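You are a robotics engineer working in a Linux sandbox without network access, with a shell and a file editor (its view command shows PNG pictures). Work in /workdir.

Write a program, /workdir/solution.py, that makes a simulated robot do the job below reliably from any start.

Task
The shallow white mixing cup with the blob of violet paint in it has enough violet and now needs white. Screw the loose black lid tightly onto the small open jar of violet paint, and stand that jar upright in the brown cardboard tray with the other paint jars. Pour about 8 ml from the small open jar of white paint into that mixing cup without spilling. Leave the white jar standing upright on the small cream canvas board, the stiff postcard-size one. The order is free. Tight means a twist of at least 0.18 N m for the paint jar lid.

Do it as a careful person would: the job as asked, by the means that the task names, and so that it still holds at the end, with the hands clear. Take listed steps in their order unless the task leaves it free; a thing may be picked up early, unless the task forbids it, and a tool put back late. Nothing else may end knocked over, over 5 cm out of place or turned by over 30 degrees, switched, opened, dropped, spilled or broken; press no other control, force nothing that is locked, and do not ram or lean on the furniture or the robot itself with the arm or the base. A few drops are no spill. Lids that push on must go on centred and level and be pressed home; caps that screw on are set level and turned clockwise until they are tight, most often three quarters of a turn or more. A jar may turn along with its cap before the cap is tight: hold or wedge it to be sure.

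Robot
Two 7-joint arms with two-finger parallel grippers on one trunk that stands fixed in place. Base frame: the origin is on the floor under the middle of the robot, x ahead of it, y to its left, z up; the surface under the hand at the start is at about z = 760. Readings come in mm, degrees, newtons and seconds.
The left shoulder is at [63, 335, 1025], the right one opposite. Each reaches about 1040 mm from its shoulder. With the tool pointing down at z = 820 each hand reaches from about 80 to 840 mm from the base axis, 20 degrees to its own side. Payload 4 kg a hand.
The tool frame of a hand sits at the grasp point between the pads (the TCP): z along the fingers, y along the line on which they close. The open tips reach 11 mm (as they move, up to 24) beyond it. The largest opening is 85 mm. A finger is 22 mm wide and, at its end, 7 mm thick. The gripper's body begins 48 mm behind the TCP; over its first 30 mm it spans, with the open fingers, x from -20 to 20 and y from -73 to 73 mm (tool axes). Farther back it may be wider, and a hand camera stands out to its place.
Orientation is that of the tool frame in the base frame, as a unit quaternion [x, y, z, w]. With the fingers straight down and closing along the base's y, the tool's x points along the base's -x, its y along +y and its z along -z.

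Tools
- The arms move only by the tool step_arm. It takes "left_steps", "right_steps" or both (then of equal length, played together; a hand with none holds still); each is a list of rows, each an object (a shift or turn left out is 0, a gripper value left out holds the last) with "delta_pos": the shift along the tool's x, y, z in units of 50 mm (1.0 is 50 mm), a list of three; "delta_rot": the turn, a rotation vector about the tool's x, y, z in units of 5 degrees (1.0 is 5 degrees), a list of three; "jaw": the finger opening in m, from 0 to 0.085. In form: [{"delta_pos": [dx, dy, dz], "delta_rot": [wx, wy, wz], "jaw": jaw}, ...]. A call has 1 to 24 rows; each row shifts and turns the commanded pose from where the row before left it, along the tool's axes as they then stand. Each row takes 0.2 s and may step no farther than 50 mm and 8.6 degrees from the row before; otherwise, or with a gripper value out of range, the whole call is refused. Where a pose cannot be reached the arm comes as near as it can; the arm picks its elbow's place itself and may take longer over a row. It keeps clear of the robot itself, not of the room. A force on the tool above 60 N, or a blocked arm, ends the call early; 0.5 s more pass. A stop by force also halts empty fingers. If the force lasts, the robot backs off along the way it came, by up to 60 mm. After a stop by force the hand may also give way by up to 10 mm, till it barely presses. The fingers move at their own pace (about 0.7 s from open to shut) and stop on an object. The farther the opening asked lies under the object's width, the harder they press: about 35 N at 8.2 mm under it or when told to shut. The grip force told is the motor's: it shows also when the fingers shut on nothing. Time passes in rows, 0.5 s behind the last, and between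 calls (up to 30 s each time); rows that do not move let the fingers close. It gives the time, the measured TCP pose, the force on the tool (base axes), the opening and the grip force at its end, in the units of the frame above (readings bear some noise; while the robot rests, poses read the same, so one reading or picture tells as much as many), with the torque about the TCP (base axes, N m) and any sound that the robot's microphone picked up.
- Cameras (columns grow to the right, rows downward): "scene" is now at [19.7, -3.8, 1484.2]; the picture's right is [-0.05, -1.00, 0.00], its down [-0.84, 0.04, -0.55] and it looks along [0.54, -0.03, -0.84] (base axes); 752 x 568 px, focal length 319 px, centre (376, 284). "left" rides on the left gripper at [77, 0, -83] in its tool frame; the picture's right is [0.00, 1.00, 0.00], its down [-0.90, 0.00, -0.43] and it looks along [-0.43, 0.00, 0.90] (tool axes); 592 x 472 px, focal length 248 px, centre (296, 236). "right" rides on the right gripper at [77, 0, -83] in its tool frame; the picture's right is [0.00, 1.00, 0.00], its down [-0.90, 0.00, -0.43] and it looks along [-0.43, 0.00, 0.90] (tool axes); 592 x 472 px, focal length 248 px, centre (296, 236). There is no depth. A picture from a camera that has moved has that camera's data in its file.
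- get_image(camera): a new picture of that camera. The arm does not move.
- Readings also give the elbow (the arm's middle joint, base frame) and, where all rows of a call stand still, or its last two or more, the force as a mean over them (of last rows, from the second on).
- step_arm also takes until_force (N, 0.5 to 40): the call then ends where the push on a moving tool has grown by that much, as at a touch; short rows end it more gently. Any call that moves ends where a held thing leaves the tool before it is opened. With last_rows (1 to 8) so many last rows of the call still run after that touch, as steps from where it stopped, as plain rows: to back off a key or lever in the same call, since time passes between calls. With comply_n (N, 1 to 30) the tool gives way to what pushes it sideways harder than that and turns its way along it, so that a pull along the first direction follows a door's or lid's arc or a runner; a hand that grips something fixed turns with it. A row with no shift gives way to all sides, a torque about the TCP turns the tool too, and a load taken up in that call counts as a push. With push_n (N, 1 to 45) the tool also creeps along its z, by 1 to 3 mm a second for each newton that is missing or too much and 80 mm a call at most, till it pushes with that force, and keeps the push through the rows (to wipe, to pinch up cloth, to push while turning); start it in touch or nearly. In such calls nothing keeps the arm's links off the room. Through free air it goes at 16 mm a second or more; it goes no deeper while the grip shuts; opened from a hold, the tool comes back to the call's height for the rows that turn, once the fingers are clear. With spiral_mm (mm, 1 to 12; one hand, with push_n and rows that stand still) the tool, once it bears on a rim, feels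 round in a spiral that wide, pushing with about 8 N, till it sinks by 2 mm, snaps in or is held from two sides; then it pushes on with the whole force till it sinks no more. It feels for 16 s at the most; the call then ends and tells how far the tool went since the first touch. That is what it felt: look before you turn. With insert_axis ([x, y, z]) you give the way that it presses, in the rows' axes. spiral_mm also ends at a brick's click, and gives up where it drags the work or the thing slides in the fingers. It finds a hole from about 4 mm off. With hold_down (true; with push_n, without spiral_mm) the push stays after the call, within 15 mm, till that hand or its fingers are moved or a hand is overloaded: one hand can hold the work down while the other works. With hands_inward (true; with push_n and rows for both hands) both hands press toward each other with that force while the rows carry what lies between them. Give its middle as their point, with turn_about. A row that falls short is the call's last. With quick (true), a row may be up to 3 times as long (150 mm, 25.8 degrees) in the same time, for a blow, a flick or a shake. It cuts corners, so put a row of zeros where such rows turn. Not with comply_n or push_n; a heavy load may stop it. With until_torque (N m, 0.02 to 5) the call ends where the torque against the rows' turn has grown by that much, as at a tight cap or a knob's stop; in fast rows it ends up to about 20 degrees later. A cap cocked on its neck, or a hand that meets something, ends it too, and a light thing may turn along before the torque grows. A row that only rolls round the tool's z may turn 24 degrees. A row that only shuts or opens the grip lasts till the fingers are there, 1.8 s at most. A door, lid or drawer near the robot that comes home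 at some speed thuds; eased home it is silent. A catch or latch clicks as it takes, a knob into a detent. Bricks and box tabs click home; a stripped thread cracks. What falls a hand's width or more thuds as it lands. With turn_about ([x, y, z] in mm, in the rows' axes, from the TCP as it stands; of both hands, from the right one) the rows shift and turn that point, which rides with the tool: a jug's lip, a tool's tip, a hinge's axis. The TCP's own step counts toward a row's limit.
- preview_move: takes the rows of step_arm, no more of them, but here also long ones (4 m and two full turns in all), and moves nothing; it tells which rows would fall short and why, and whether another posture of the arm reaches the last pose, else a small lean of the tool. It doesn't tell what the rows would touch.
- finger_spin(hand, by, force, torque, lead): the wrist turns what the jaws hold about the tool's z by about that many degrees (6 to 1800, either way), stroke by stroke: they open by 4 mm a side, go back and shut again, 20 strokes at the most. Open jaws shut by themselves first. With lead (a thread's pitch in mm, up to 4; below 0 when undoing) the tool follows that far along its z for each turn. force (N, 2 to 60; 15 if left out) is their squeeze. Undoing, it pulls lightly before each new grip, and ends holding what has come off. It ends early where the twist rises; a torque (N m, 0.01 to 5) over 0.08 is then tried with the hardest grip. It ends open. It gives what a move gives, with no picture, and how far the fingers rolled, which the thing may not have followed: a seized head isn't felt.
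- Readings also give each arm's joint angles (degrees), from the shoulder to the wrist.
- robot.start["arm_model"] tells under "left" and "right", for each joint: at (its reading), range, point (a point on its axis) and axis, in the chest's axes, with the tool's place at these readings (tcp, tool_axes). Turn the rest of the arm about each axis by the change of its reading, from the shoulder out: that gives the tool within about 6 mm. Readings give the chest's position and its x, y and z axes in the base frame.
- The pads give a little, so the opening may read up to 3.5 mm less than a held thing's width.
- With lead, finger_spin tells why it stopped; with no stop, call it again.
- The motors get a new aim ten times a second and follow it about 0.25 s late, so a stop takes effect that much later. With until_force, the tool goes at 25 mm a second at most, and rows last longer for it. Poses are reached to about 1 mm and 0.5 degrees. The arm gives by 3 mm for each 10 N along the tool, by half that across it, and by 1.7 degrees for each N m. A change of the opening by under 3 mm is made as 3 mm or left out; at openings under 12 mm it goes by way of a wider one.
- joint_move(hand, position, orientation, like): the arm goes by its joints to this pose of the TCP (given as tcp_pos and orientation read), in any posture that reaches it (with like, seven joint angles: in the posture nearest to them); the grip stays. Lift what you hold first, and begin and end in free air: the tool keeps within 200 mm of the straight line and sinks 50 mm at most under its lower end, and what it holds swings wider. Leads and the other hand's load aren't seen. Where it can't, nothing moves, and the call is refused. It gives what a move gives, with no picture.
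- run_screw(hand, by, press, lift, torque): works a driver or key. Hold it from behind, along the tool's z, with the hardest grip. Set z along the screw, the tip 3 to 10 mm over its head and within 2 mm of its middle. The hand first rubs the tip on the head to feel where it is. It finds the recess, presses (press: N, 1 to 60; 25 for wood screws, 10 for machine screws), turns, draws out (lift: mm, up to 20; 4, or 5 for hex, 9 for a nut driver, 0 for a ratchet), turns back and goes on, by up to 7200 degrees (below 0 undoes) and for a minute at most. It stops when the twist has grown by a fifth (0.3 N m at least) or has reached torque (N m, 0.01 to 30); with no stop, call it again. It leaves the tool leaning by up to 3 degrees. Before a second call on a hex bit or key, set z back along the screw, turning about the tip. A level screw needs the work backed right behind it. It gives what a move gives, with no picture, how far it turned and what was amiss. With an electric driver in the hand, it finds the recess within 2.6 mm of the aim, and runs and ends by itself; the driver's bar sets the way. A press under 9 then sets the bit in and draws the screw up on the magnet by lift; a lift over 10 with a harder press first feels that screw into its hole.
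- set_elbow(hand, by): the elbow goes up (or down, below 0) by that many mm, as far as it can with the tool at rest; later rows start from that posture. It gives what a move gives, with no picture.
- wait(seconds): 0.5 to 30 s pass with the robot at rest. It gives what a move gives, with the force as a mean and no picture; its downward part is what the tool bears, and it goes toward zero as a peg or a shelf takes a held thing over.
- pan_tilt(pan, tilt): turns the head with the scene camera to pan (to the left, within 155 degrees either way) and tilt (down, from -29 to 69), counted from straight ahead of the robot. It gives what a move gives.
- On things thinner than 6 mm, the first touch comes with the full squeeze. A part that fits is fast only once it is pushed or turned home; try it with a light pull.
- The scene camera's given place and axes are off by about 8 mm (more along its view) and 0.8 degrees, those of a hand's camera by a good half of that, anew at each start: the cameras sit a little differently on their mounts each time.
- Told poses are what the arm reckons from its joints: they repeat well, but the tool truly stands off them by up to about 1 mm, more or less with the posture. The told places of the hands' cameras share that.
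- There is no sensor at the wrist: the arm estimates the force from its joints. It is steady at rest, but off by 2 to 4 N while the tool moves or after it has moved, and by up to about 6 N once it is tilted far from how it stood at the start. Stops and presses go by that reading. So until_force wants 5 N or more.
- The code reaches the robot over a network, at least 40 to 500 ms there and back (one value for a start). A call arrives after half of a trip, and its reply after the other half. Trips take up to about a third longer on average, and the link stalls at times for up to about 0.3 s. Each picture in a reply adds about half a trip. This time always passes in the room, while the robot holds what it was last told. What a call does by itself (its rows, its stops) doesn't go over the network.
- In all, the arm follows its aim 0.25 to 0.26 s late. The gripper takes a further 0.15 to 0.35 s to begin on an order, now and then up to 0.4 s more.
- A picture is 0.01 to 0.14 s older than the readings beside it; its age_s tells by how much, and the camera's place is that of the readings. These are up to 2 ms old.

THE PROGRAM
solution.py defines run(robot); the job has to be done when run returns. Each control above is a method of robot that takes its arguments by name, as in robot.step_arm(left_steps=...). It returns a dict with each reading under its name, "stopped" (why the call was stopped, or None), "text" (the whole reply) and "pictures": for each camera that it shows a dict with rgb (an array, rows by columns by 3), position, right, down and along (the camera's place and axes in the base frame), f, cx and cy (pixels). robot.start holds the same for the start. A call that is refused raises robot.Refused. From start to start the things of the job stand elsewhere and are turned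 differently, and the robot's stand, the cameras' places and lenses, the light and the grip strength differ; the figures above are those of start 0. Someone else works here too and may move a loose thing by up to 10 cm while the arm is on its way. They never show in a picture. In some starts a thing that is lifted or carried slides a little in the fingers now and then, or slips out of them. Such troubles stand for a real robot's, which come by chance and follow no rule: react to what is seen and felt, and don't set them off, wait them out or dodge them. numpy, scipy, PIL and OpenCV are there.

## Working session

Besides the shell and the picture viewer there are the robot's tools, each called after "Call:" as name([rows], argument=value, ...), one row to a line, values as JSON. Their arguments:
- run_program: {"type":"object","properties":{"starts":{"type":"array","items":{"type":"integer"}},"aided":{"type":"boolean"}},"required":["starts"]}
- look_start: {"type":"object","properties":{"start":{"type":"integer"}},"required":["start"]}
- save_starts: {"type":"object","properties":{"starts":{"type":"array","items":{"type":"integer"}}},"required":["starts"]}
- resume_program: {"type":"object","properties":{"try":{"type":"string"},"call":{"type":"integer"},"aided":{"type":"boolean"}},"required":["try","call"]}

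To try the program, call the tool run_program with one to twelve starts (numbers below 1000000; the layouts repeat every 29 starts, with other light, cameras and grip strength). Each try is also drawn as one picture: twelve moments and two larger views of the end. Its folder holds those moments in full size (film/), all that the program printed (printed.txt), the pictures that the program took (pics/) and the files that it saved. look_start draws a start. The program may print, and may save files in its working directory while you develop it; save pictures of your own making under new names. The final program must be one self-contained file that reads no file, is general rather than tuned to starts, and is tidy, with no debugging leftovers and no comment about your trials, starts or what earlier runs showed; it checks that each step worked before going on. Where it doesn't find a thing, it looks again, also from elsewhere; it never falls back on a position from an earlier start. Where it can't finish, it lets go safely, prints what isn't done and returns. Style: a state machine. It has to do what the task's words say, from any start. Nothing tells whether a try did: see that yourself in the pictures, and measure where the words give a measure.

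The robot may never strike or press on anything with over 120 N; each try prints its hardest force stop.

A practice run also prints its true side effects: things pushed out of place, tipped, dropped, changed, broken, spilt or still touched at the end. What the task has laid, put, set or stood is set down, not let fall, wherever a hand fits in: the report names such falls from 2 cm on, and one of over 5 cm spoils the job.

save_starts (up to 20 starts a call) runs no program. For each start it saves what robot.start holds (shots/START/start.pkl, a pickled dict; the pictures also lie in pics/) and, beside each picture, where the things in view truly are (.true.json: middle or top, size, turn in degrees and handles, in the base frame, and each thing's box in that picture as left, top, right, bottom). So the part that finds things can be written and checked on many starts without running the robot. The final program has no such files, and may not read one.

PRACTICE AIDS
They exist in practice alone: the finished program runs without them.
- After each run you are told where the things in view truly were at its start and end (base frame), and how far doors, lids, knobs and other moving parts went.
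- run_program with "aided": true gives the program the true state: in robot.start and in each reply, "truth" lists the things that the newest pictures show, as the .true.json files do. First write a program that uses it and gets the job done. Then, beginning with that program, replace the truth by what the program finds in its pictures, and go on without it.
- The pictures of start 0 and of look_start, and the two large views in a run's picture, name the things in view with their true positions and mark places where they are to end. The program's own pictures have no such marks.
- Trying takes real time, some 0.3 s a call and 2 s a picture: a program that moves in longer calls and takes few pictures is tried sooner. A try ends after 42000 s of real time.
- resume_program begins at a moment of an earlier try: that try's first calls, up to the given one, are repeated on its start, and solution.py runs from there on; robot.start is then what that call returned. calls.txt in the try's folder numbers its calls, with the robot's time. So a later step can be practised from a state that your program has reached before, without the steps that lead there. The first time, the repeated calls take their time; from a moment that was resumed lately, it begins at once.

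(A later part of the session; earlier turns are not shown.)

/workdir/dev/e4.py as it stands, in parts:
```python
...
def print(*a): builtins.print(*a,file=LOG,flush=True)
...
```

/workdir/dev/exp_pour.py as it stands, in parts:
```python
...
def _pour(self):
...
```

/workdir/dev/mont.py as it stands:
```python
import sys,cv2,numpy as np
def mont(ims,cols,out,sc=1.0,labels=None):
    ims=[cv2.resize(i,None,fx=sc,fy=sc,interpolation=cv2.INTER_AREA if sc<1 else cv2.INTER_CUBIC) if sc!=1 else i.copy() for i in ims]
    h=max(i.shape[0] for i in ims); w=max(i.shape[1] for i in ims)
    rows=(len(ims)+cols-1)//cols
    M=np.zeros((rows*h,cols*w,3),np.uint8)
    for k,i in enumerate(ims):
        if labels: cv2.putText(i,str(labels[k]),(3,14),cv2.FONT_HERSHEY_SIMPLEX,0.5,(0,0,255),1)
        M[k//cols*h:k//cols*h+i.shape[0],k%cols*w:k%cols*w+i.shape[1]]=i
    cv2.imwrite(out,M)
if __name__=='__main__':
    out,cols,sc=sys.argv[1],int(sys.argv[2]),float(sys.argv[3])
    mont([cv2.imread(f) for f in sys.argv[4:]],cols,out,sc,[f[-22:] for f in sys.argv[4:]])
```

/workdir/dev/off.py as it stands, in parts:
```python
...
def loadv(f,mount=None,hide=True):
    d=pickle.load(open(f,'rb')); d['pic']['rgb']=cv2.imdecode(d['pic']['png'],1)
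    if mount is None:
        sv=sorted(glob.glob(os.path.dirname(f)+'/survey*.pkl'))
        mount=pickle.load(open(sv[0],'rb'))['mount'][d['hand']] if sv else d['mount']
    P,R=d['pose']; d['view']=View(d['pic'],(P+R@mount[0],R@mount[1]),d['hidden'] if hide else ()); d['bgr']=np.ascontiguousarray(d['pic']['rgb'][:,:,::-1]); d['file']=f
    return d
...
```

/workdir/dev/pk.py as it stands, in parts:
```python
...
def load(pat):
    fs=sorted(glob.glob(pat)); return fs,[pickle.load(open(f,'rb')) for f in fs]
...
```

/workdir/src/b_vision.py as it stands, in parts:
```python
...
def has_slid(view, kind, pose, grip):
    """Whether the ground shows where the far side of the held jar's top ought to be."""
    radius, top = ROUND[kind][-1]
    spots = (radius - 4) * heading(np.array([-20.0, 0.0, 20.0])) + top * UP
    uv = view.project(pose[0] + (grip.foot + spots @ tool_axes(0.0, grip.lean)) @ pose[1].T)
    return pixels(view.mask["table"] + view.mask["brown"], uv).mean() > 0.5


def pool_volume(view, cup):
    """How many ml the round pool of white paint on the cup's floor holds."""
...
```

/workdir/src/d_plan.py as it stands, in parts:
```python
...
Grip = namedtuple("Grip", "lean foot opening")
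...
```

```bash
cd /workdir && cat > /tmp/t.py <<'E'
exec(open('/workdir/dev/off.py').read())
for s in (1,3,4,8,17,19,21,23,24,26,27,28):
    fs=sorted(glob.glob(f'runs/013_start{s}/v*_pour.pkl')); out=[]; t=time.time()
    for k in (-13,-12,-10,-8,-6,-4):
        d=loadv(fs[k]); out.append('%.1f'%pool_volume(d['view'],d['known']['cup']))
    print(s,*out,'%.1fs'%((time.time()-t)/6),end=' | ')
print()
for s in (0,2,17,19,20,22,25):
    d=loadv(sorted(glob.glob(f'runs/012_start{s}/v*_pour.pkl'))[-2]); print(s,'%.1f'%pool_volume(d['view'],d['known']['cup']),end='; ')
print()
n=0
for f in sorted(glob.glob('runs/01[234]*/v*_pour.pkl')+glob.glob('runs/01[12]*/v*_stow*.pkl')+glob.glob('runs/012*/v*_place*.pkl')):
    d=pickle.load(open(f,'rb')); kind=d['holds'][d['hand']]
    if not kind or abs(d['stance'][4]-d['grip'][0])>5: continue
    d=loadv(f,hide=False); n+=1
    if has_slid(d['view'],kind,d['pose'],Grip(*d['grip'])): print('slid',f)
print(n)
E
python3 /tmp/t.py
```

```text
1 0.7 3.4 6.9 9.2 10.4 9.7 0.4s | 3 1.4 3.8 6.7 8.5 10.5 9.8 0.3s | 4 1.3 3.5 5.5 8.2 9.8 9.8 0.3s | 8 0.9 2.9 4.2 4.8 6.0 6.7 0.3s | 17 1.0 3.4 6.6 8.2 9.3 9.7 0.3s | 19 1.0 3.0 5.6 6.2 7.9 10.2 0.3s | 21 0.9 3.0 5.4 7.1 7.4 8.4 0.3s | 23 1.2 3.6 5.8 7.1 9.3 10.0 0.3s | 24 0.9 3.6 5.8 8.5 8.2 9.0 0.3s | 26 1.0 3.4 5.6 9.0 9.7 9.8 0.3s | 27 1.3 3.3 5.4 8.5 10.4 11.8 0.3s | 28 1.0 2.8 4.9 6.6 9.5 10.7 0.3s | 
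0 7.9; 2 8.4; 17 7.6; 19 9.7; 20 7.0; 22 6.9; 25 8.2; 
slid runs/013_start8/v009_pour.pkl
slid runs/014_start4/v015_pour.pkl
112
```

```bash
cd /workdir; ls; ls runs; wc -l src/*; cat dev/build.sh; cat dev/harness.py
```

```text
__pycache__
dev
pics
runs
shots
solution.py
src
start0
003_start0
004_start8
005_start37
005_start66
005_start8
006_start13
006_start18
006_start2
007_start13
007_start18
007_start2
008_start9
009_start0
009_start18
009_start9
010_start1
010_start10
010_start11
010_start12
010_start14
010_start15
010_start16
010_start3
010_start4
010_start5
010_start6
010_start7
011_start0
011_start13
011_start2
011_start22
011_start25
011_start9
012_start0
012_start13
012_start17
012_start19
012_start2
012_start20
012_start22
012_start25
013_start1
013_start17
013_start19
013_start21
013_start23
013_start24
013_start26
013_start27
013_start28
013_start3
013_start4
013_start8
014_start1
014_start17
014_start19
014_start21
014_start23
014_start24
014_start26
014_start28
014_start3
014_start4
  106 src/a_head.py
  417 src/b_vision.py
   78 src/c_arm.py
  276 src/d_plan.py
  172 src/e_body.py
  642 src/f_job.py
 1691 total
#!/bin/bash
# build.sh [python lines for the harness] ; build.sh final
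cd /workdir
cat src/[a-z]_*.py > dev/prog.py
if [ "$1" = final ]; then cp dev/prog.py solution.py; else (cat dev/prog.py; echo; echo "$1"; cat dev/harness.py) > solution.py; fi
python3 -m py_compile solution.py && wc -l dev/prog.py


# ======================= development harness (not part of the final program)
import pickle as _pk, time as _time, traceback as _tb, sys as _sys
_LOG = open('log.txt', 'w')
_N = dict(upturned='paint jar lid', tray='paint tray', cup='mixing cup', board='postcard-size canvas board', violet='violet paint jar', capped='violet paint jar', lid='paint jar lid', white='white paint jar')
class _D: n = 0; truth = []; state = ''; job = None; t0 = _time.time(); all = {}
def _log(*a):
    print(*[np.round(x, 1).tolist() if isinstance(x, np.ndarray) else round(float(x), 2) if isinstance(x, (float, np.floating)) else x for x in a], file=_LOG, flush=True)
def _true(kind, near=None):
    c = [np.array(t.get('centre', t.get('top'))) for t in _D.all.values() if t['name'] == _N[kind]]
    if kind in ('lid', 'upturned'): c = [x for x in c if x[2] < 790] or c
    if not c: return None
    return min(c, key=lambda x: length(x[:2] - near[:2])) if near is not None else c[0]
def _held(body, h, tr):
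    kind = body.holds[h]
    if not kind or not tr: return []
    g = body.grip[h]; P, R = body.pose(h); mid = P + R @ (g.foot + (5 if kind in ('lid', 'upturned') else 19) * UP @ tool_axes(0.0, g.lean))
    c = [t for t in tr if t['name'] == _N[kind] and 'centre' in t]
    if not c: return []
    t = min(c, key=lambda t: length(np.array(t['centre']) - mid))
    return ['HELD', kind, (np.array(t['centre']) - mid) @ R @ tool_axes(0.0, g.lean).T, t.get('tilt')]
_print = print; _seen = Counter()
def print(*a, **k):
    if 'file' not in k:
        _seen[str(a)] += 1
        if _seen[str(a)] > 2: return
    _print(*a, **k)
_call = Body.call
def _wcall(self, control, **k):
    r = _call(self, control, **k)
    tr = r.get('truth')
    if control == 'get_image' and tr:
        _D.truth = tr
        for t in tr:
            if t['name'] != 'paint jar lid' or t['centre'][0] < 690 or t['centre'][2] < 785: _D.all[t['name']] = t
    if control != 'get_image':
        h = k.get('hand') or ('right' if 'right_steps' in k else 'left')
        ex = [l[:150] for l in r['text'].split('\n') if not l.startswith(('left_', 'right_', 'left j', 'right j', 'chest', 'head', 'time'))]
        o = {a: b for a, b in k.items() if a not in ('hand', 'left_steps', 'right_steps', 'position', 'orientation', 'like')}
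        _log('   .', r['time'], control[:5], h[0], len(k.get(h + '_steps', [])), o or '', self.stance(h), 'w', self.width(h), r[h + '_gripper_force'], 'F', r[h + '_ft_force'], 'Tz', r['left_ft_torque'][2], r['right_ft_torque'][2], 'q', np.round(r[h + '_joint angles']).astype(int).tolist(), *_held(self, h, tr), *ex)
    return r
Body.call = _wcall
_photo = Body.photograph
def _wphoto(self, hand):
    p = _photo(self, hand); _D.n += 1
    pic = dict(p[0]); pic['png'] = cv2.imencode('.png', np.ascontiguousarray(pic.pop('rgb')))[1]
    _pk.dump(dict(pic=pic, pose=p[1], hidden=p[2], hand=hand, mount=self.mount[hand], told=self.told_mount[hand], truth=_D.truth, all=dict(_D.all), known=dict(_D.job.known), stance=self.stance(hand), grip=tuple(self.grip[hand]), holds=dict(self.holds), state=_D.state, time=self.state['time']), open(f'v{_D.n:03d}_{_D.state}.pkl', 'wb'))
    _log('  pic', _D.n, hand, *[(t['name'][:6], t['centre'], t['yaw'], t['tilt']) for t in _D.truth if t['name'] == _N.get(self.holds[hand])][:0 if self.holds[hand] == 'lid' else 1])
    return p
Body.photograph = _wphoto
_find = find
def find(views, kind, known, near=None, within=0.0):
    t = _time.time(); f = _find(views, kind, known, near, within); T = _true(kind, f)
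    _log('  find', kind, within, f, 'ERR' if T is not None else '', (f[:2] - T[:2] if f is not None else T) if T is not None else '', f'{_time.time() - t:.1f}s')
    return f
_plan = Planner.plan
def _wplan(self, stops, grip, load=None, start=None):
    t = _time.time(); p = _plan(self, stops, grip, load, start)
    _log('  plan', grip.lean, load, *(['NONE'] if p is None else ['cost', p.cost, *[w[0] for w in p.ways], np.array(p.heights), '' if p.posture is None else np.degrees(p.posture).round()]), f'{_time.time() - t:.1f}s')
    return p
Planner.plan = _wplan
def _wrapfn(name):
    f = globals()[name]
    def w(*a, **k):
        r = f(*a, **k); _log('  ' + name, *(r if isinstance(r, tuple) else [r])); return r
    globals()[name] = w
for _n in ('lid_in_hand', 'mouth_of_jar') + tuple(globals().get('_EXTRA', ())): _wrapfn(_n)
def _wrapstate(name):
    f = getattr(Job, name)
    def w(self):
        _D.state = name; _log('STATE', name, self.body.state['time'], f'real {_time.time() - _D.t0:.0f}')
        try: r = f(self)
        except Setback as e: _log('SETBACK', e); raise
        if name == 'survey': _pk.dump(dict(mount=self.body.mount, known=self.known, clutter=self.clutter, paper=self.paper, lids=self.tray_jars, start={k: v for k, v in self.body.robot.start.items() if k != 'pictures'}), open(f'survey{self.surveys}.pkl', 'wb'))
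        if name in globals().get('_STOP_AFTER', ()): return None
        return r
    setattr(Job, name, w)
for _n in ('survey', 'recover', 'finish', 'hold_jar', 'shift_jar', 'take_lid', 'seat_lid', 'reach_for_lid', 'screw_lid', 'take_capped', 'stow_capped', 'take_white', 'pour', 'place_white', 'turn_lid_over', 'bring_lid_near', 'loosen_lid', 'inspect'):
    if hasattr(Job, _n): _wrapstate(_n)
def run(robot):
    _D.job = Job(robot)
    _D.job.done |= set(globals().get('_DONE', ()))
    try: _D.job.run()
    except Exception: _log(_tb.format_exc()); print(_tb.format_exc()[-600:])
    _log('END', _D.job.done, dict(_D.job.setbacks), f'real {_time.time() - _D.t0:.0f}')
```

```bash
cd /workdir; cat src/a_head.py src/b_vision.py
```

```text
"""Cap the violet paint jar and put it in the tray; pour white paint into the mixing cup.

The right hand holds the violet jar on the table while the left hand screws the lid on.
The left hand then stands that jar in the tray, pours from the white jar while its camera
measures the pool in the cup, and leaves the white jar on the canvas board.

Lengths are in mm and angles in degrees, but for postures (joint angles, in radians). A pose
is a pair (position, rotation matrix) in the base frame. A stance is (x, y, height over the
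table, azimuth, lean): where the foot of the thing in hand is, and how the fingers point.
Most geometry takes whole arrays of these.
"""
from collections import Counter, namedtuple

import cv2
import numpy as np
from scipy import ndimage
from scipy.optimize import least_squares
from scipy.spatial.transform import Rotation

TABLE = 760.0
UP = np.array([0.0, 0.0, 1.0])
HANDS = ("left", "right")
OTHER = {"left": "right", "right": "left"}
WRIST = 309.5  # from the TCP back to the middle of the wrist
LIMB = 50.0  # radius of the arm

# Round things as stacks of circles (radius, height), boxes as (length, width, height).
JAR = np.array([(15.7, 0), (15.7, 4), (15.7, 9), (15.5, 14), (15.2, 19), (14.5, 24),
                (12.0, 29), (11.5, 34), (11.0, 38)])
LID = np.array([(14.5, 0), (14.3, 5), (13.8, 10)])
CAPPED = np.vstack([JAR[:6], LID + (0, 29.5)])
CUP = np.array([(29.0, 0), (32.0, 10), (36.0, 20), (42.5, 28), (42.5, 30)])
ROUND = {"violet": JAR, "white": JAR, "capped": CAPPED, "lid": LID, "upturned": LID, "cup": CUP}
BOXES = {"tray": (215.0, 110.0, 18.0), "board": (150.0, 100.0, 4.0)}
NAMES = {"violet": "violet jar", "white": "white jar", "capped": "capped violet jar", "lid": "lid",
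         "upturned": "upturned lid", "cup": "mixing cup", "tray": "tray", "board": "canvas board"}


class Setback(Exception):
    """A step did not work; the job looks at the table afresh and goes on from there."""


# ------------------------------------------------------------------------------ geometry

def heading(azimuth):
    """Level unit vectors at these azimuths."""
    a = np.radians(azimuth)
    return np.stack([np.cos(a), np.sin(a), np.zeros_like(a)], -1)


def azimuth_of(vector):
    return np.degrees(np.arctan2(vector[..., 1], vector[..., 0]))


def tool_axes(azimuth, lean):
    """Fingers leaning from straight down toward the azimuth, with the camera on that side."""
    ahead = heading(azimuth)
    lean = np.radians(np.asarray(lean, float))[..., None]
    z = np.sin(lean) * ahead - np.cos(lean) * UP
    x = np.cos(lean) * ahead + np.sin(lean) * UP
    return np.stack([x, np.cross(z, x), z], -1)


def turned(rotvec):
    return Rotation.from_rotvec(rotvec).as_matrix()


def turn_between(first, second):
    """Rotation vector (radians, base axes) that takes one orientation to another."""
    return Rotation.from_matrix(second @ np.swapaxes(first, -1, -2)).as_rotvec()


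def at_height(xy, height):
    """Points that lie so high over the table."""
    xy = np.asarray(xy, float)[..., :2]
    return np.concatenate([xy, np.zeros_like(xy[..., :1]) + TABLE + height], -1)


def length(vector):
    return np.linalg.norm(vector, axis=-1)


def tip_depth(opening):
    """How far the fingertips reach beyond the TCP at this opening."""
    return 24.0 - 57.0 + np.sqrt(57.0 ** 2 - (opening / 2 - 6.0) ** 2)


def disc(diameter):
    size = int(diameter) | 1
    return cv2.getStructuringElement(cv2.MORPH_ELLIPSE, (size, size))


def opened(mask, diameter):
    return cv2.morphologyEx(mask.astype(np.uint8), cv2.MORPH_OPEN, disc(diameter)) > 0


def grown(mask, diameter):
    return cv2.dilate(mask.astype(np.uint8), disc(diameter)) > 0


def grid(low, high, step):
    """Array [i, j] of the points (x_i, y_j) between two corners."""
    axes = [np.arange(a, b + step / 2, step) for a, b in zip(low, high)]
    return np.stack(np.meshgrid(*axes, indexing="ij"), -1)


# -------------------------------------------------------------------------------- vision

# Straight outline edges of the open gripper's one half, in the tool frame.
GRIPPER_EDGES = np.array([
    [(12.2, -71.8, -53.1), (11.7, -73.9, -41.3)], [(7.2, -64.3, -32.9), (7.6, -59.1, -31.3)],
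    [(6.8, -55.9, -24.3), (6.9, -55.6, -6.7)], [(10.7, -46.6, 7.3), (10.3, -42.7, 7.7)],
    [(4.6, -42.5, 10.5), (-6.5, -42.5, 10.5)], [(-10.9, -42.5, 2.9), (-10.9, -42.5, -25.2)],
    [(10.6, -15.4, -48.9), (10.6, -9.2, -48.9)], [(10.5, -8.7, -48.7), (10.6, -3.7, -49.9)]])
TABLE_AREA = ((150.0, -440.0), (1070.0, 480.0))
POOL_DEPTH = 3.5  # height of the widest part of a pool of this thick paint
POOL_ML = 0.0186  # its volume over its squared radius


def pixels(image, uv):
    """Bilinear samples of an image at the points uv; zero outside it."""
    flat = np.clip(np.nan_to_num(uv.reshape(-1, 2), nan=-9), -9, 9999).astype(np.float32)
    count = len(flat)
    sheet = np.resize(flat, (count // 1024 + 1, 1024, 2))
    values = cv2.remap(image, sheet, None, cv2.INTER_LINEAR)
    return values.reshape(-1, *image.shape[2:])[:count].reshape(uv.shape[:-1] + image.shape[2:])


def peaks(strength, offsets):
    """Offset and height of each row's highest peak; the height is 0 if it lies at an end."""
    rows = np.arange(len(strength))
    best = strength.argmax(1)
    k = np.clip(best, 1, len(offsets) - 2)
    before, top, after = strength[rows, k - 1], strength[rows, k], strength[rows, k + 1]
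    shift = np.clip(0.5 * (before - after) / np.minimum(before - 2 * top + after, -1e-6), -1, 1)
    return offsets[k] + shift * (offsets[1] - offsets[0]), top * (best == k)


def told_camera(picture):
    """The camera's pose as the robot tells it; the axes are right, down and along."""
    axes = np.column_stack([picture["right"], picture["down"], picture["along"]])
    return np.array(picture["position"], float), Rotation.from_matrix(axes).as_matrix()


def calibrate_mount(pictures, mount):
    """A hand camera's true pose in the tool frame, from where the open gripper shows."""
    edges = np.concatenate([GRIPPER_EDGES, (GRIPPER_EDGES * (1, -1, 1))[:, ::-1]])
    share = np.linspace(0.08, 0.92, 6)[:, None]
    points = (edges[:, None, 0] * (1 - share) + edges[:, None, 1] * share).reshape(-1, 3)
    greys = [cv2.GaussianBlur(p["rgb"].max(2).astype(np.float32), (0, 0), 0.8) for p in pictures]
    focal, centre = pictures[0]["f"], np.array([pictures[0]["cx"], pictures[0]["cy"]]) - 0.5
    last = np.array(greys[0].shape[::-1]) - 1

    def pose(error):
        return mount[0] + error[:3], turned(np.radians(error[3:])) @ mount[1]

    def project(where, error):
        place, axes = pose(error)
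        local = (where - place) @ axes
        return centre + focal * local[..., :2] / local[..., 2:]

    def pictured(uv, margin):
        return np.all((uv > margin) & (uv < last - margin), -1)

    error = np.zeros(6)
    along = project(edges[:, 1], error) - project(edges[:, 0], error)
    outward = np.repeat(along[:, ::-1] * (1, -1) / length(along)[:, None], len(share), 0)
    shifts = np.mgrid[-12:13, -12:13, -14:15:2].reshape(3, -1).T
    uv = project(points - shifts[:, None], error)
    contrast = 0
    for grey in greys:
        inner, outer = pixels(grey, uv - 2 * outward), pixels(grey, uv + 2 * outward)
        contrast += np.clip((outer - inner) / (outer + inner + 20), -0.1, 0.35)
    error[:3] = shifts[np.where(pictured(uv, 2), contrast, 0.15 * len(greys)).sum(1).argmax()]
    for reach in (4, 3, 2):
        start = project(points, error)
        offsets = np.arange(-reach, reach + 0.1, 0.5)
        line = start[:, None] + outward[:, None] * offsets[:, None]
        step = 0.5 * outward[:, None]
        found = [peaks(pixels(g, line + step) - pixels(g, line - step), offsets) for g in greys]

        def misfit(e):
            moved = ((project(points, e) - start) * outward).sum(1)
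            each = [(offset - moved) * (height > 10) * pictured(start, reach + 1)
                    for offset, height in found]
            return np.concatenate(each + [e[3:] * np.sqrt(len(greys))])

        error = least_squares(misfit, error, loss="cauchy", f_scale=0.4).x
    return pose(error)


class View:
    """A picture with its camera's pose, its colour classes, and the robot masked out."""

    def __init__(self, picture, camera, hidden=()):
        self.place, self.axes = camera
        self.focal = picture["f"]
        self.centre = np.array([picture["cx"], picture["cy"]]) - 0.5
        self.rgb = cv2.GaussianBlur(picture["rgb"].astype(np.float32) / 255, (0, 0), 0.6)
        seen = np.ones(self.rgb.shape[:2], np.uint8)
        for solid in hidden:
            ahead = solid[(solid - self.place) @ self.axes[:, 2] > 5]
            if len(ahead) > 2:
                hull = cv2.convexHull(self.project(ahead).round().astype(np.int32))
                cv2.fillConvexPoly(seen, hull, 0)
        seen = seen > 0
        hue, saturation, value = cv2.split(cv2.cvtColor(self.rgb, cv2.COLOR_RGB2HSV))
        table = (abs(hue - 197) < 16) & (saturation > 0.62) & (value > 0.1)
        self.level = np.median(value[table & seen]) if (table & seen).sum() > 500 else 0.65
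        value = value / self.level
        brown = (abs(hue - 40) < 20) & (saturation > 0.27) & (value > 0.12)
        dark = (saturation < 0.42) & (value < 0.52) & ~brown
        classes = {
            "seen": seen,
            "table": table,
            "bare": table & (saturation > 0.8),
            "pale": (saturation < 0.3) & (value > 0.56),
            "violet": (abs(hue - 258) < 27) & (saturation > 0.35),
            "brown": brown,
            "dark": dark,
            "grey": dark | (saturation < 0.25) & (value < 0.8),
        }
        self.mask = {name: (mask & seen).astype(np.float32) for name, mask in classes.items()}
        # Tint, which a shadow leaves as it is, and a little brightness.
        total = self.rgb.sum(2, keepdims=True) + 0.1 * self.level
        self.tone = np.dstack([self.rgb / total, 0.16 * np.log(total)])

    def project(self, points):
        local = (points - self.place) @ self.axes
        return self.centre + self.focal * local[..., :2] / np.maximum(local[..., 2:], 1e-3)

    def sample(self, image, xy, height=0.0):
        """What an image of this view shows at points so high over the table."""
        return pixels(image, self.project(at_height(xy, height)))

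    def share(self, colour, xy, height=0.0):
        return self.sample(self.mask[colour], xy, height)

    def spread(self, height):
        """By how much a level shape at this height looks larger on the table behind it."""
        above = self.place[2] - TABLE
        return above / np.maximum(above - height, 1.0)

    def behind(self, xy, height):
        """The point of the table that a raised point hides."""
        return self.place[:2] + (xy - self.place[:2]) * np.asarray(self.spread(height))[..., None]

    def grain(self, xy):
        """About how many mm of the table a pixel covers there."""
        ray = at_height(xy, 0) - self.place
        return length(ray) / self.focal * np.sqrt(length(ray) / abs(ray[..., 2]))


def round_outline(view, xy, circles, count=36):
    """Outline of an upright round thing as thrown on the table: points and outward normals."""
    centres = view.behind(np.asarray(xy)[..., None, :], circles[:, 1])
    radii = circles[:, 0] * view.spread(circles[:, 1])
    middle = (centres[..., :1, :] + centres[..., -1:, :]) / 2
    rays = heading(np.arange(count) * 360 / count)[:, :2]
    along = np.einsum("...ci,ri->...rc", centres - middle, rays)
    half_chord = (radii ** 2 - ((centres - middle) ** 2).sum(-1))[..., None, :] + along ** 2
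    reach = np.where(half_chord > 0, along + np.sqrt(np.maximum(half_chord, 0)), 0)
    points = middle + reach.max(-1)[..., None] * rays
    normals = points - np.take_along_axis(centres, reach.argmax(-1)[..., None], -2)
    return points, normals / length(normals)[..., None]


def box_outline(view, place, size, count=14):
    """The same for a box at place = (x, y, yaw)."""
    points, normals = [], []
    for side in range(4):
        normal, along = heading(place[2] + 90.0 * np.array([side, side + 1]))[:, :2]
        middle = place[:2] + normal * size[side % 2] / 2
        line = middle + np.outer(np.linspace(-0.44, 0.44, count) * size[1 - side % 2], along)
        faces_camera = (view.place[:2] - middle) @ normal > 0
        points.append(view.behind(line, 0.0 if faces_camera else size[2]))
        normals.append(np.tile(normal, (count, 1)))
    return np.concatenate(points), np.concatenate(normals)


def outline(view, kind, place):
    if kind in BOXES:
        return box_outline(view, place, BOXES[kind])
    return round_outline(view, place, ROUND[kind])


def fit_outline(view, shape, guess, reaches=(7.0, 3.5, 2.0), image=None, least=0.05):
    """Move the outline shape(parameters) onto the picture's edges.

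    Gives the parameters, the share of the visible outline that lies on an edge, and the
    share of the outline that is visible.
    """
    image = view.tone if image is None else image
    best = np.array(guess, float)
    for reach in reaches:
        start, normals = shape(best)
        grain = view.grain(start.mean(0))
        offsets = np.linspace(-1, 1, 21) * (reach + grain)
        line = start[:, None] + normals[:, None] * offsets[:, None]
        step = 1.2 * grain * normals[:, None]
        change = length(view.sample(image, line + step) - view.sample(image, line - step))
        offset, height = peaks(change * (1 - 0.4 * np.linspace(-1, 1, 21) ** 2), offsets)
        visible = np.minimum(view.share("seen", line + step), view.share("seen", line - step))
        visible = visible.min(1) > 0.99
        weight = visible * (height > least) * np.minimum(height / (3 * least), 1)
        before = best

        def misfit(p):
            moved = ((shape(p)[0] - start) * normals).sum(1)
            return np.r_[(offset - moved) * weight, 0.05 * (p - before)]

        fit = least_squares(misfit, best, loss="soft_l1", f_scale=0.5 * grain, diff_step=1e-5)
        best = fit.x
    close = abs(fit.fun[:len(weight)]) < (1.0 + grain) * weight
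    return best, close.sum() / max(visible.sum(), 1), visible.mean()


def round_likeness(view, kind, xy):
    """How much this view shows that round thing at the points xy (0 to 1), and its weight."""
    circles = ROUND[kind]
    top = circles[-1, 1]
    points, normals = round_outline(view, xy, circles, 24)
    gap = 2.0 + 1.2 * view.grain(xy)[:, None, None]
    inner, outer = points - gap * normals, points + gap * normals
    visible = view.share("seen", inner) * view.share("seen", outer) > 0.99

    def around(values):
        return (values * visible).sum(1) / np.maximum(visible.sum(1), 1)

    def patch(colour, radius, height):
        spots = np.concatenate([heading(np.arange(0, 360, 45) + 22 * k)[:, :2] * radius * k / 2
                                for k in (1, 2)])
        where = xy[:, None] + spots
        return (view.share(colour, where, height).sum(1)
                / np.maximum(view.share("seen", where, height).sum(1), 4))

    contrast = length(view.sample(view.tone, inner) - view.sample(view.tone, outer))
    edge = around(np.clip(contrast / 0.12, 0, 1))
    if kind == "cup":
        rim = around(view.share("pale", inner) * (1 - view.share("pale", outer)))
        score = (rim + edge) / 2 * np.minimum(patch("violet", 20, 2) / 0.12, 1)
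    elif kind == "violet":
        score = patch("violet", 9, top) * (1 - around(view.share("violet", outer))) * (1 + edge) / 2
    elif kind == "white":
        # On a pale ground, the glass shows only as a grey ring.
        light, pale = view.tone[..., 3], view.share("pale", outer)
        ring = np.minimum(view.sample(light, points), view.sample(light, (points + inner) / 2))
        greyer = (view.sample(light, outer + gap * normals) - ring) * pale
        faint = around(np.clip(np.maximum(contrast / 0.12, greyer / 0.03), 0, 1))
        plain = around(np.maximum(view.share("table", outer), pale))
        body = patch("pale", 8, top / 2) ** 0.5 * (1 - around(view.share("table", inner)))
        rim = np.maximum(edge ** 3, 0.9 * faint ** 3 * around(pale))
        score = patch("pale", 9, top) * body * rim * plain ** 0.5
    elif kind == "upturned":
        inside, outside = (around(np.maximum(view.share("dark", ring), view.share("violet", ring)))
                           for ring in (inner, outer))
        score = patch("violet", 6, 3) * inside * (1 - outside) * edge
    else:
        # Seen from straight above, a black lid has a sheen all over but for its edge.
        rim = view.share("dark", xy[:, None] + 12 * heading(np.arange(0, 360, 30))[:, :2], top - 1)
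        black = patch("grey", 9, top) * np.minimum(rim.mean(1) / 0.8, 1)
        score = black * (1 - around(view.share("dark", outer))) * edge
        if kind == "lid":
            score = score * around(view.share("dark", inner)) ** 0.5
    weight = np.clip(visible.mean(1) * 2.5 - 1, 0, 1) * view.share("seen", xy, top)
    return score, weight / view.grain(xy)


def round_candidates(views, kind, cells):
    """Those of the cells where a round thing may stand, and its likeness there."""
    colour = {"white": "pale", "cup": "pale", "lid": "grey", "capped": "grey"}.get(kind, "violet")
    radius, top = ROUND[kind][-1]
    probes = heading(np.arange(0, 360, 60))[:, :2] * (radius - 6)
    promising = np.zeros(len(cells), bool)
    for view in views:
        promising |= view.share(colour, cells[:, None] + probes, top).sum(1) > 3.5
    cells = cells[promising]
    if not len(cells):
        return cells, np.zeros(0)
    scores, weights = np.stack([round_likeness(view, kind, cells) for view in views], 1)
    return cells, (scores * weights).sum(0) / (weights.sum(0) + 0.03)


def find_round(views, kind, area, step, allowed):
    """The likeliest place of a round thing in the area, and its likeness."""
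    cells = grid(*area, step).reshape(-1, 2)
    cells, likeness = round_candidates(views, kind, cells[allowed(cells)])
    return (cells[likeness.argmax()], likeness.max()) if len(cells) else (None, 0.0)


def find_box(views, kind, area, step, allowed):
    """The likeliest (x, y, yaw) of the tray or the board in the area, and its likeness."""
    long, wide, high = BOXES[kind]
    reach = step * np.ceil((np.hypot(long, wide) / 2 + 15) / step)
    cells = grid(np.subtract(area[0], reach), np.add(area[1], reach), step)
    layers = 0
    for view in views:
        if kind == "tray":
            own, fill = view.mask["brown"], view.mask["seen"] - view.mask["table"]
        else:
            rough = cv2.morphologyEx(view.rgb.min(2), cv2.MORPH_GRADIENT, disc(3)) / view.level
            own, fill = view.mask["pale"], view.mask["pale"] * (rough < 0.14)
        image = np.dstack([own, fill, view.mask["table"], view.mask["seen"]])
        layers = layers + view.sample(image, cells, high / 2) / view.grain(cells)[..., None] ** 3
    layers = (layers / (layers[..., 3:] + 1e-3)).astype(np.float32)
    wanted = allowed(cells) & np.all((cells >= area[0]) & (cells <= area[1]), -1)
    offsets = grid((-reach, -reach), (reach, reach), step)

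    def means(region):
        """Shares of its own colour, of its filling and of table in that region round each cell."""
        sums = cv2.filter2D(layers, -1, (region / region.sum()).astype(np.float32))
        return np.moveaxis(sums[..., :3] / np.maximum(sums[..., 3:], 0.3), -1, 0)

    best = (None, 0.0)
    for yaw in np.arange(0.0, 180.0, 6.0):
        u, v = np.moveaxis(offsets @ heading([yaw, yaw + 90])[:, :2].T, -1, 0)
        beyond = np.maximum(abs(u) - long / 2, abs(v) - wide / 2)
        inner, outer = abs(beyond + 9) < 6, abs(beyond - 8) < 5
        rim, about, fill = means(inner), means(outer), means(beyond < -12)[1]
        if kind == "tray":
            score = (rim[0] - about[0]) * fill
        else:
            # A sheet of paper fits three of the board's sides, but never both long ones.
            ends = [means(outer & (sign * v > wide / 2))[0] for sign in (1, -1)]
            score = (rim[0] - about[0]) * (1 - np.maximum(*ends) ** 3) * fill ** 3
        score = score * np.minimum(about[2] / 0.4, 1) * wanted
        if score.max() > best[1]:
            best = (np.r_[cells.reshape(-1, 2)[score.argmax()], yaw], score.max())
    return best


def box_axes(place):
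    """Rows along the length and the width of a box at place = (x, y, yaw)."""
    return heading([place[2], place[2] + 90])[:, :2]


def beyond_edge(kind, place, xy):
    """How far points lie outside a thing's footprint (below zero: inside)."""
    offset = xy[..., :2] - place[:2]
    if kind in ROUND:
        return length(offset) - ROUND[kind][:, 0].max()
    local = abs(offset @ box_axes(place).T)
    local = local - np.array(BOXES[kind][:2]) / 2
    return length(np.maximum(local, 0)) + np.minimum(local.max(-1), 0)


def find(views, kind, known, near=None, within=0.0):
    """Where a thing is, on the whole table or near a point; None if the views don't show it."""
    area = TABLE_AREA if near is None else (near[:2] - within, near[:2] + within)

    def allowed(cells):
        free = np.ones(cells.shape[:-1], bool)
        for other, place in known.items():
            if other not in (kind, "board"):
                free &= beyond_edge(other, place, cells) > 8
        return free

    search = find_box if kind in BOXES else find_round
    place, likeness = search(views, kind, area, 4.0 if near is None else 3.0, allowed)
    if likeness < 0.4:
        return None
    view = max(views, key=lambda v: v.share("seen", outline(v, kind, place)[0]).mean() ** 3
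               / v.grain(place[:2]))
    return fit_outline(view, lambda p: outline(view, kind, p), place)[0]


def jars_in_tray(views, tray):
    """Where capped jars stand in the tray, in its own axes."""
    local = grid((-94, -42), (94, 42), 2.0).reshape(-1, 2)
    spots, likeness = round_candidates(views, "capped", tray[:2] + local @ box_axes(tray))
    jars = []
    while likeness.max(initial=0) > 0.25:
        apart = length(spots - spots[likeness.argmax()])
        near = (apart < 8) & (likeness > 0.8 * likeness.max())
        jars.append(np.average(spots[near], 0, likeness[near]))
        likeness = likeness * (apart > 28)
    return (np.reshape(jars, (-1, 2)) - tray[:2]) @ box_axes(tray).T


def arc(view, xy, radius, height, azimuths):
    """Part of a level circle as thrown on the table: points and outward normals."""
    normals = heading(azimuths)[:, :2]
    return view.behind(xy + radius * normals, height), normals


def lid_in_hand(view, foot, axes):
    """Where the held lid's middle is, from the arc of its lower edge that faces the camera."""
    azimuths = azimuth_of(axes[:, 0]) + np.linspace(-62, 62, 25)
    return fit_outline(view, lambda p: arc(view, p, LID[0, 0], foot[2] - TABLE, azimuths),
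                       foot[:2], (6.0, 2.0, 1.0))[0]


def mouth_of_jar(view, guess):
    """Where the middle of the violet jar's mouth is, from the paint inside its rim."""
    green_lack = (view.rgb[..., 2] - view.rgb[..., 1]) / (view.rgb[..., 2] + 0.05 * view.level)
    return fit_outline(view, lambda p: arc(view, p, 10.5, JAR[-1, 1], np.arange(0.0, 360.0, 10.0)),
                       guess, (2.5, 1.0), green_lack[..., None] * (1, 0, 0.0))[0]


def has_slid(view, kind, pose, grip):
    """Whether the ground shows where the far side of the held jar's top ought to be."""
    radius, top = ROUND[kind][-1]
    spots = (radius - 4) * heading(np.array([-20.0, 0.0, 20.0])) + top * UP
    uv = view.project(pose[0] + (grip.foot + spots @ tool_axes(0.0, grip.lean)) @ pose[1].T)
    return pixels(view.mask["table"] + view.mask["brown"], uv).mean() > 0.5


def pool_volume(view, cup):
    """How many ml the round pool of white paint on the cup's floor holds."""
    light = np.log(view.rgb[..., 1] + 0.02)
    rays = heading(np.arange(0.0, 360.0, 7.5))[:, :2]
    best = np.r_[cup, 16.0]
    for reach, step in (((20, 20, 9), 1.0), ((1, 1, 1), 0.2)):
        circles = grid(best - reach, best + reach, step).reshape(-1, 1, 3)
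        within, inner, outer = (circles[..., :2] + (circles[..., 2:] + beyond) * rays
                                for beyond in (-3.0, -0.8, 0.8))
        drop = view.sample(light, inner, POOL_DEPTH) - view.sample(light, outer, POOL_DEPTH)
        edge = (np.tanh(drop / 0.05) + 0.3 * np.tanh(drop / 0.8)) * (length(outer - cup) < 27)
        score = (edge - 3 * view.share("violet", within, POOL_DEPTH)).mean(1)
        best = circles[(score * circles[:, 0, 2] ** 0.2).argmax(), 0]
    return POOL_ML * best[2] ** 2
```

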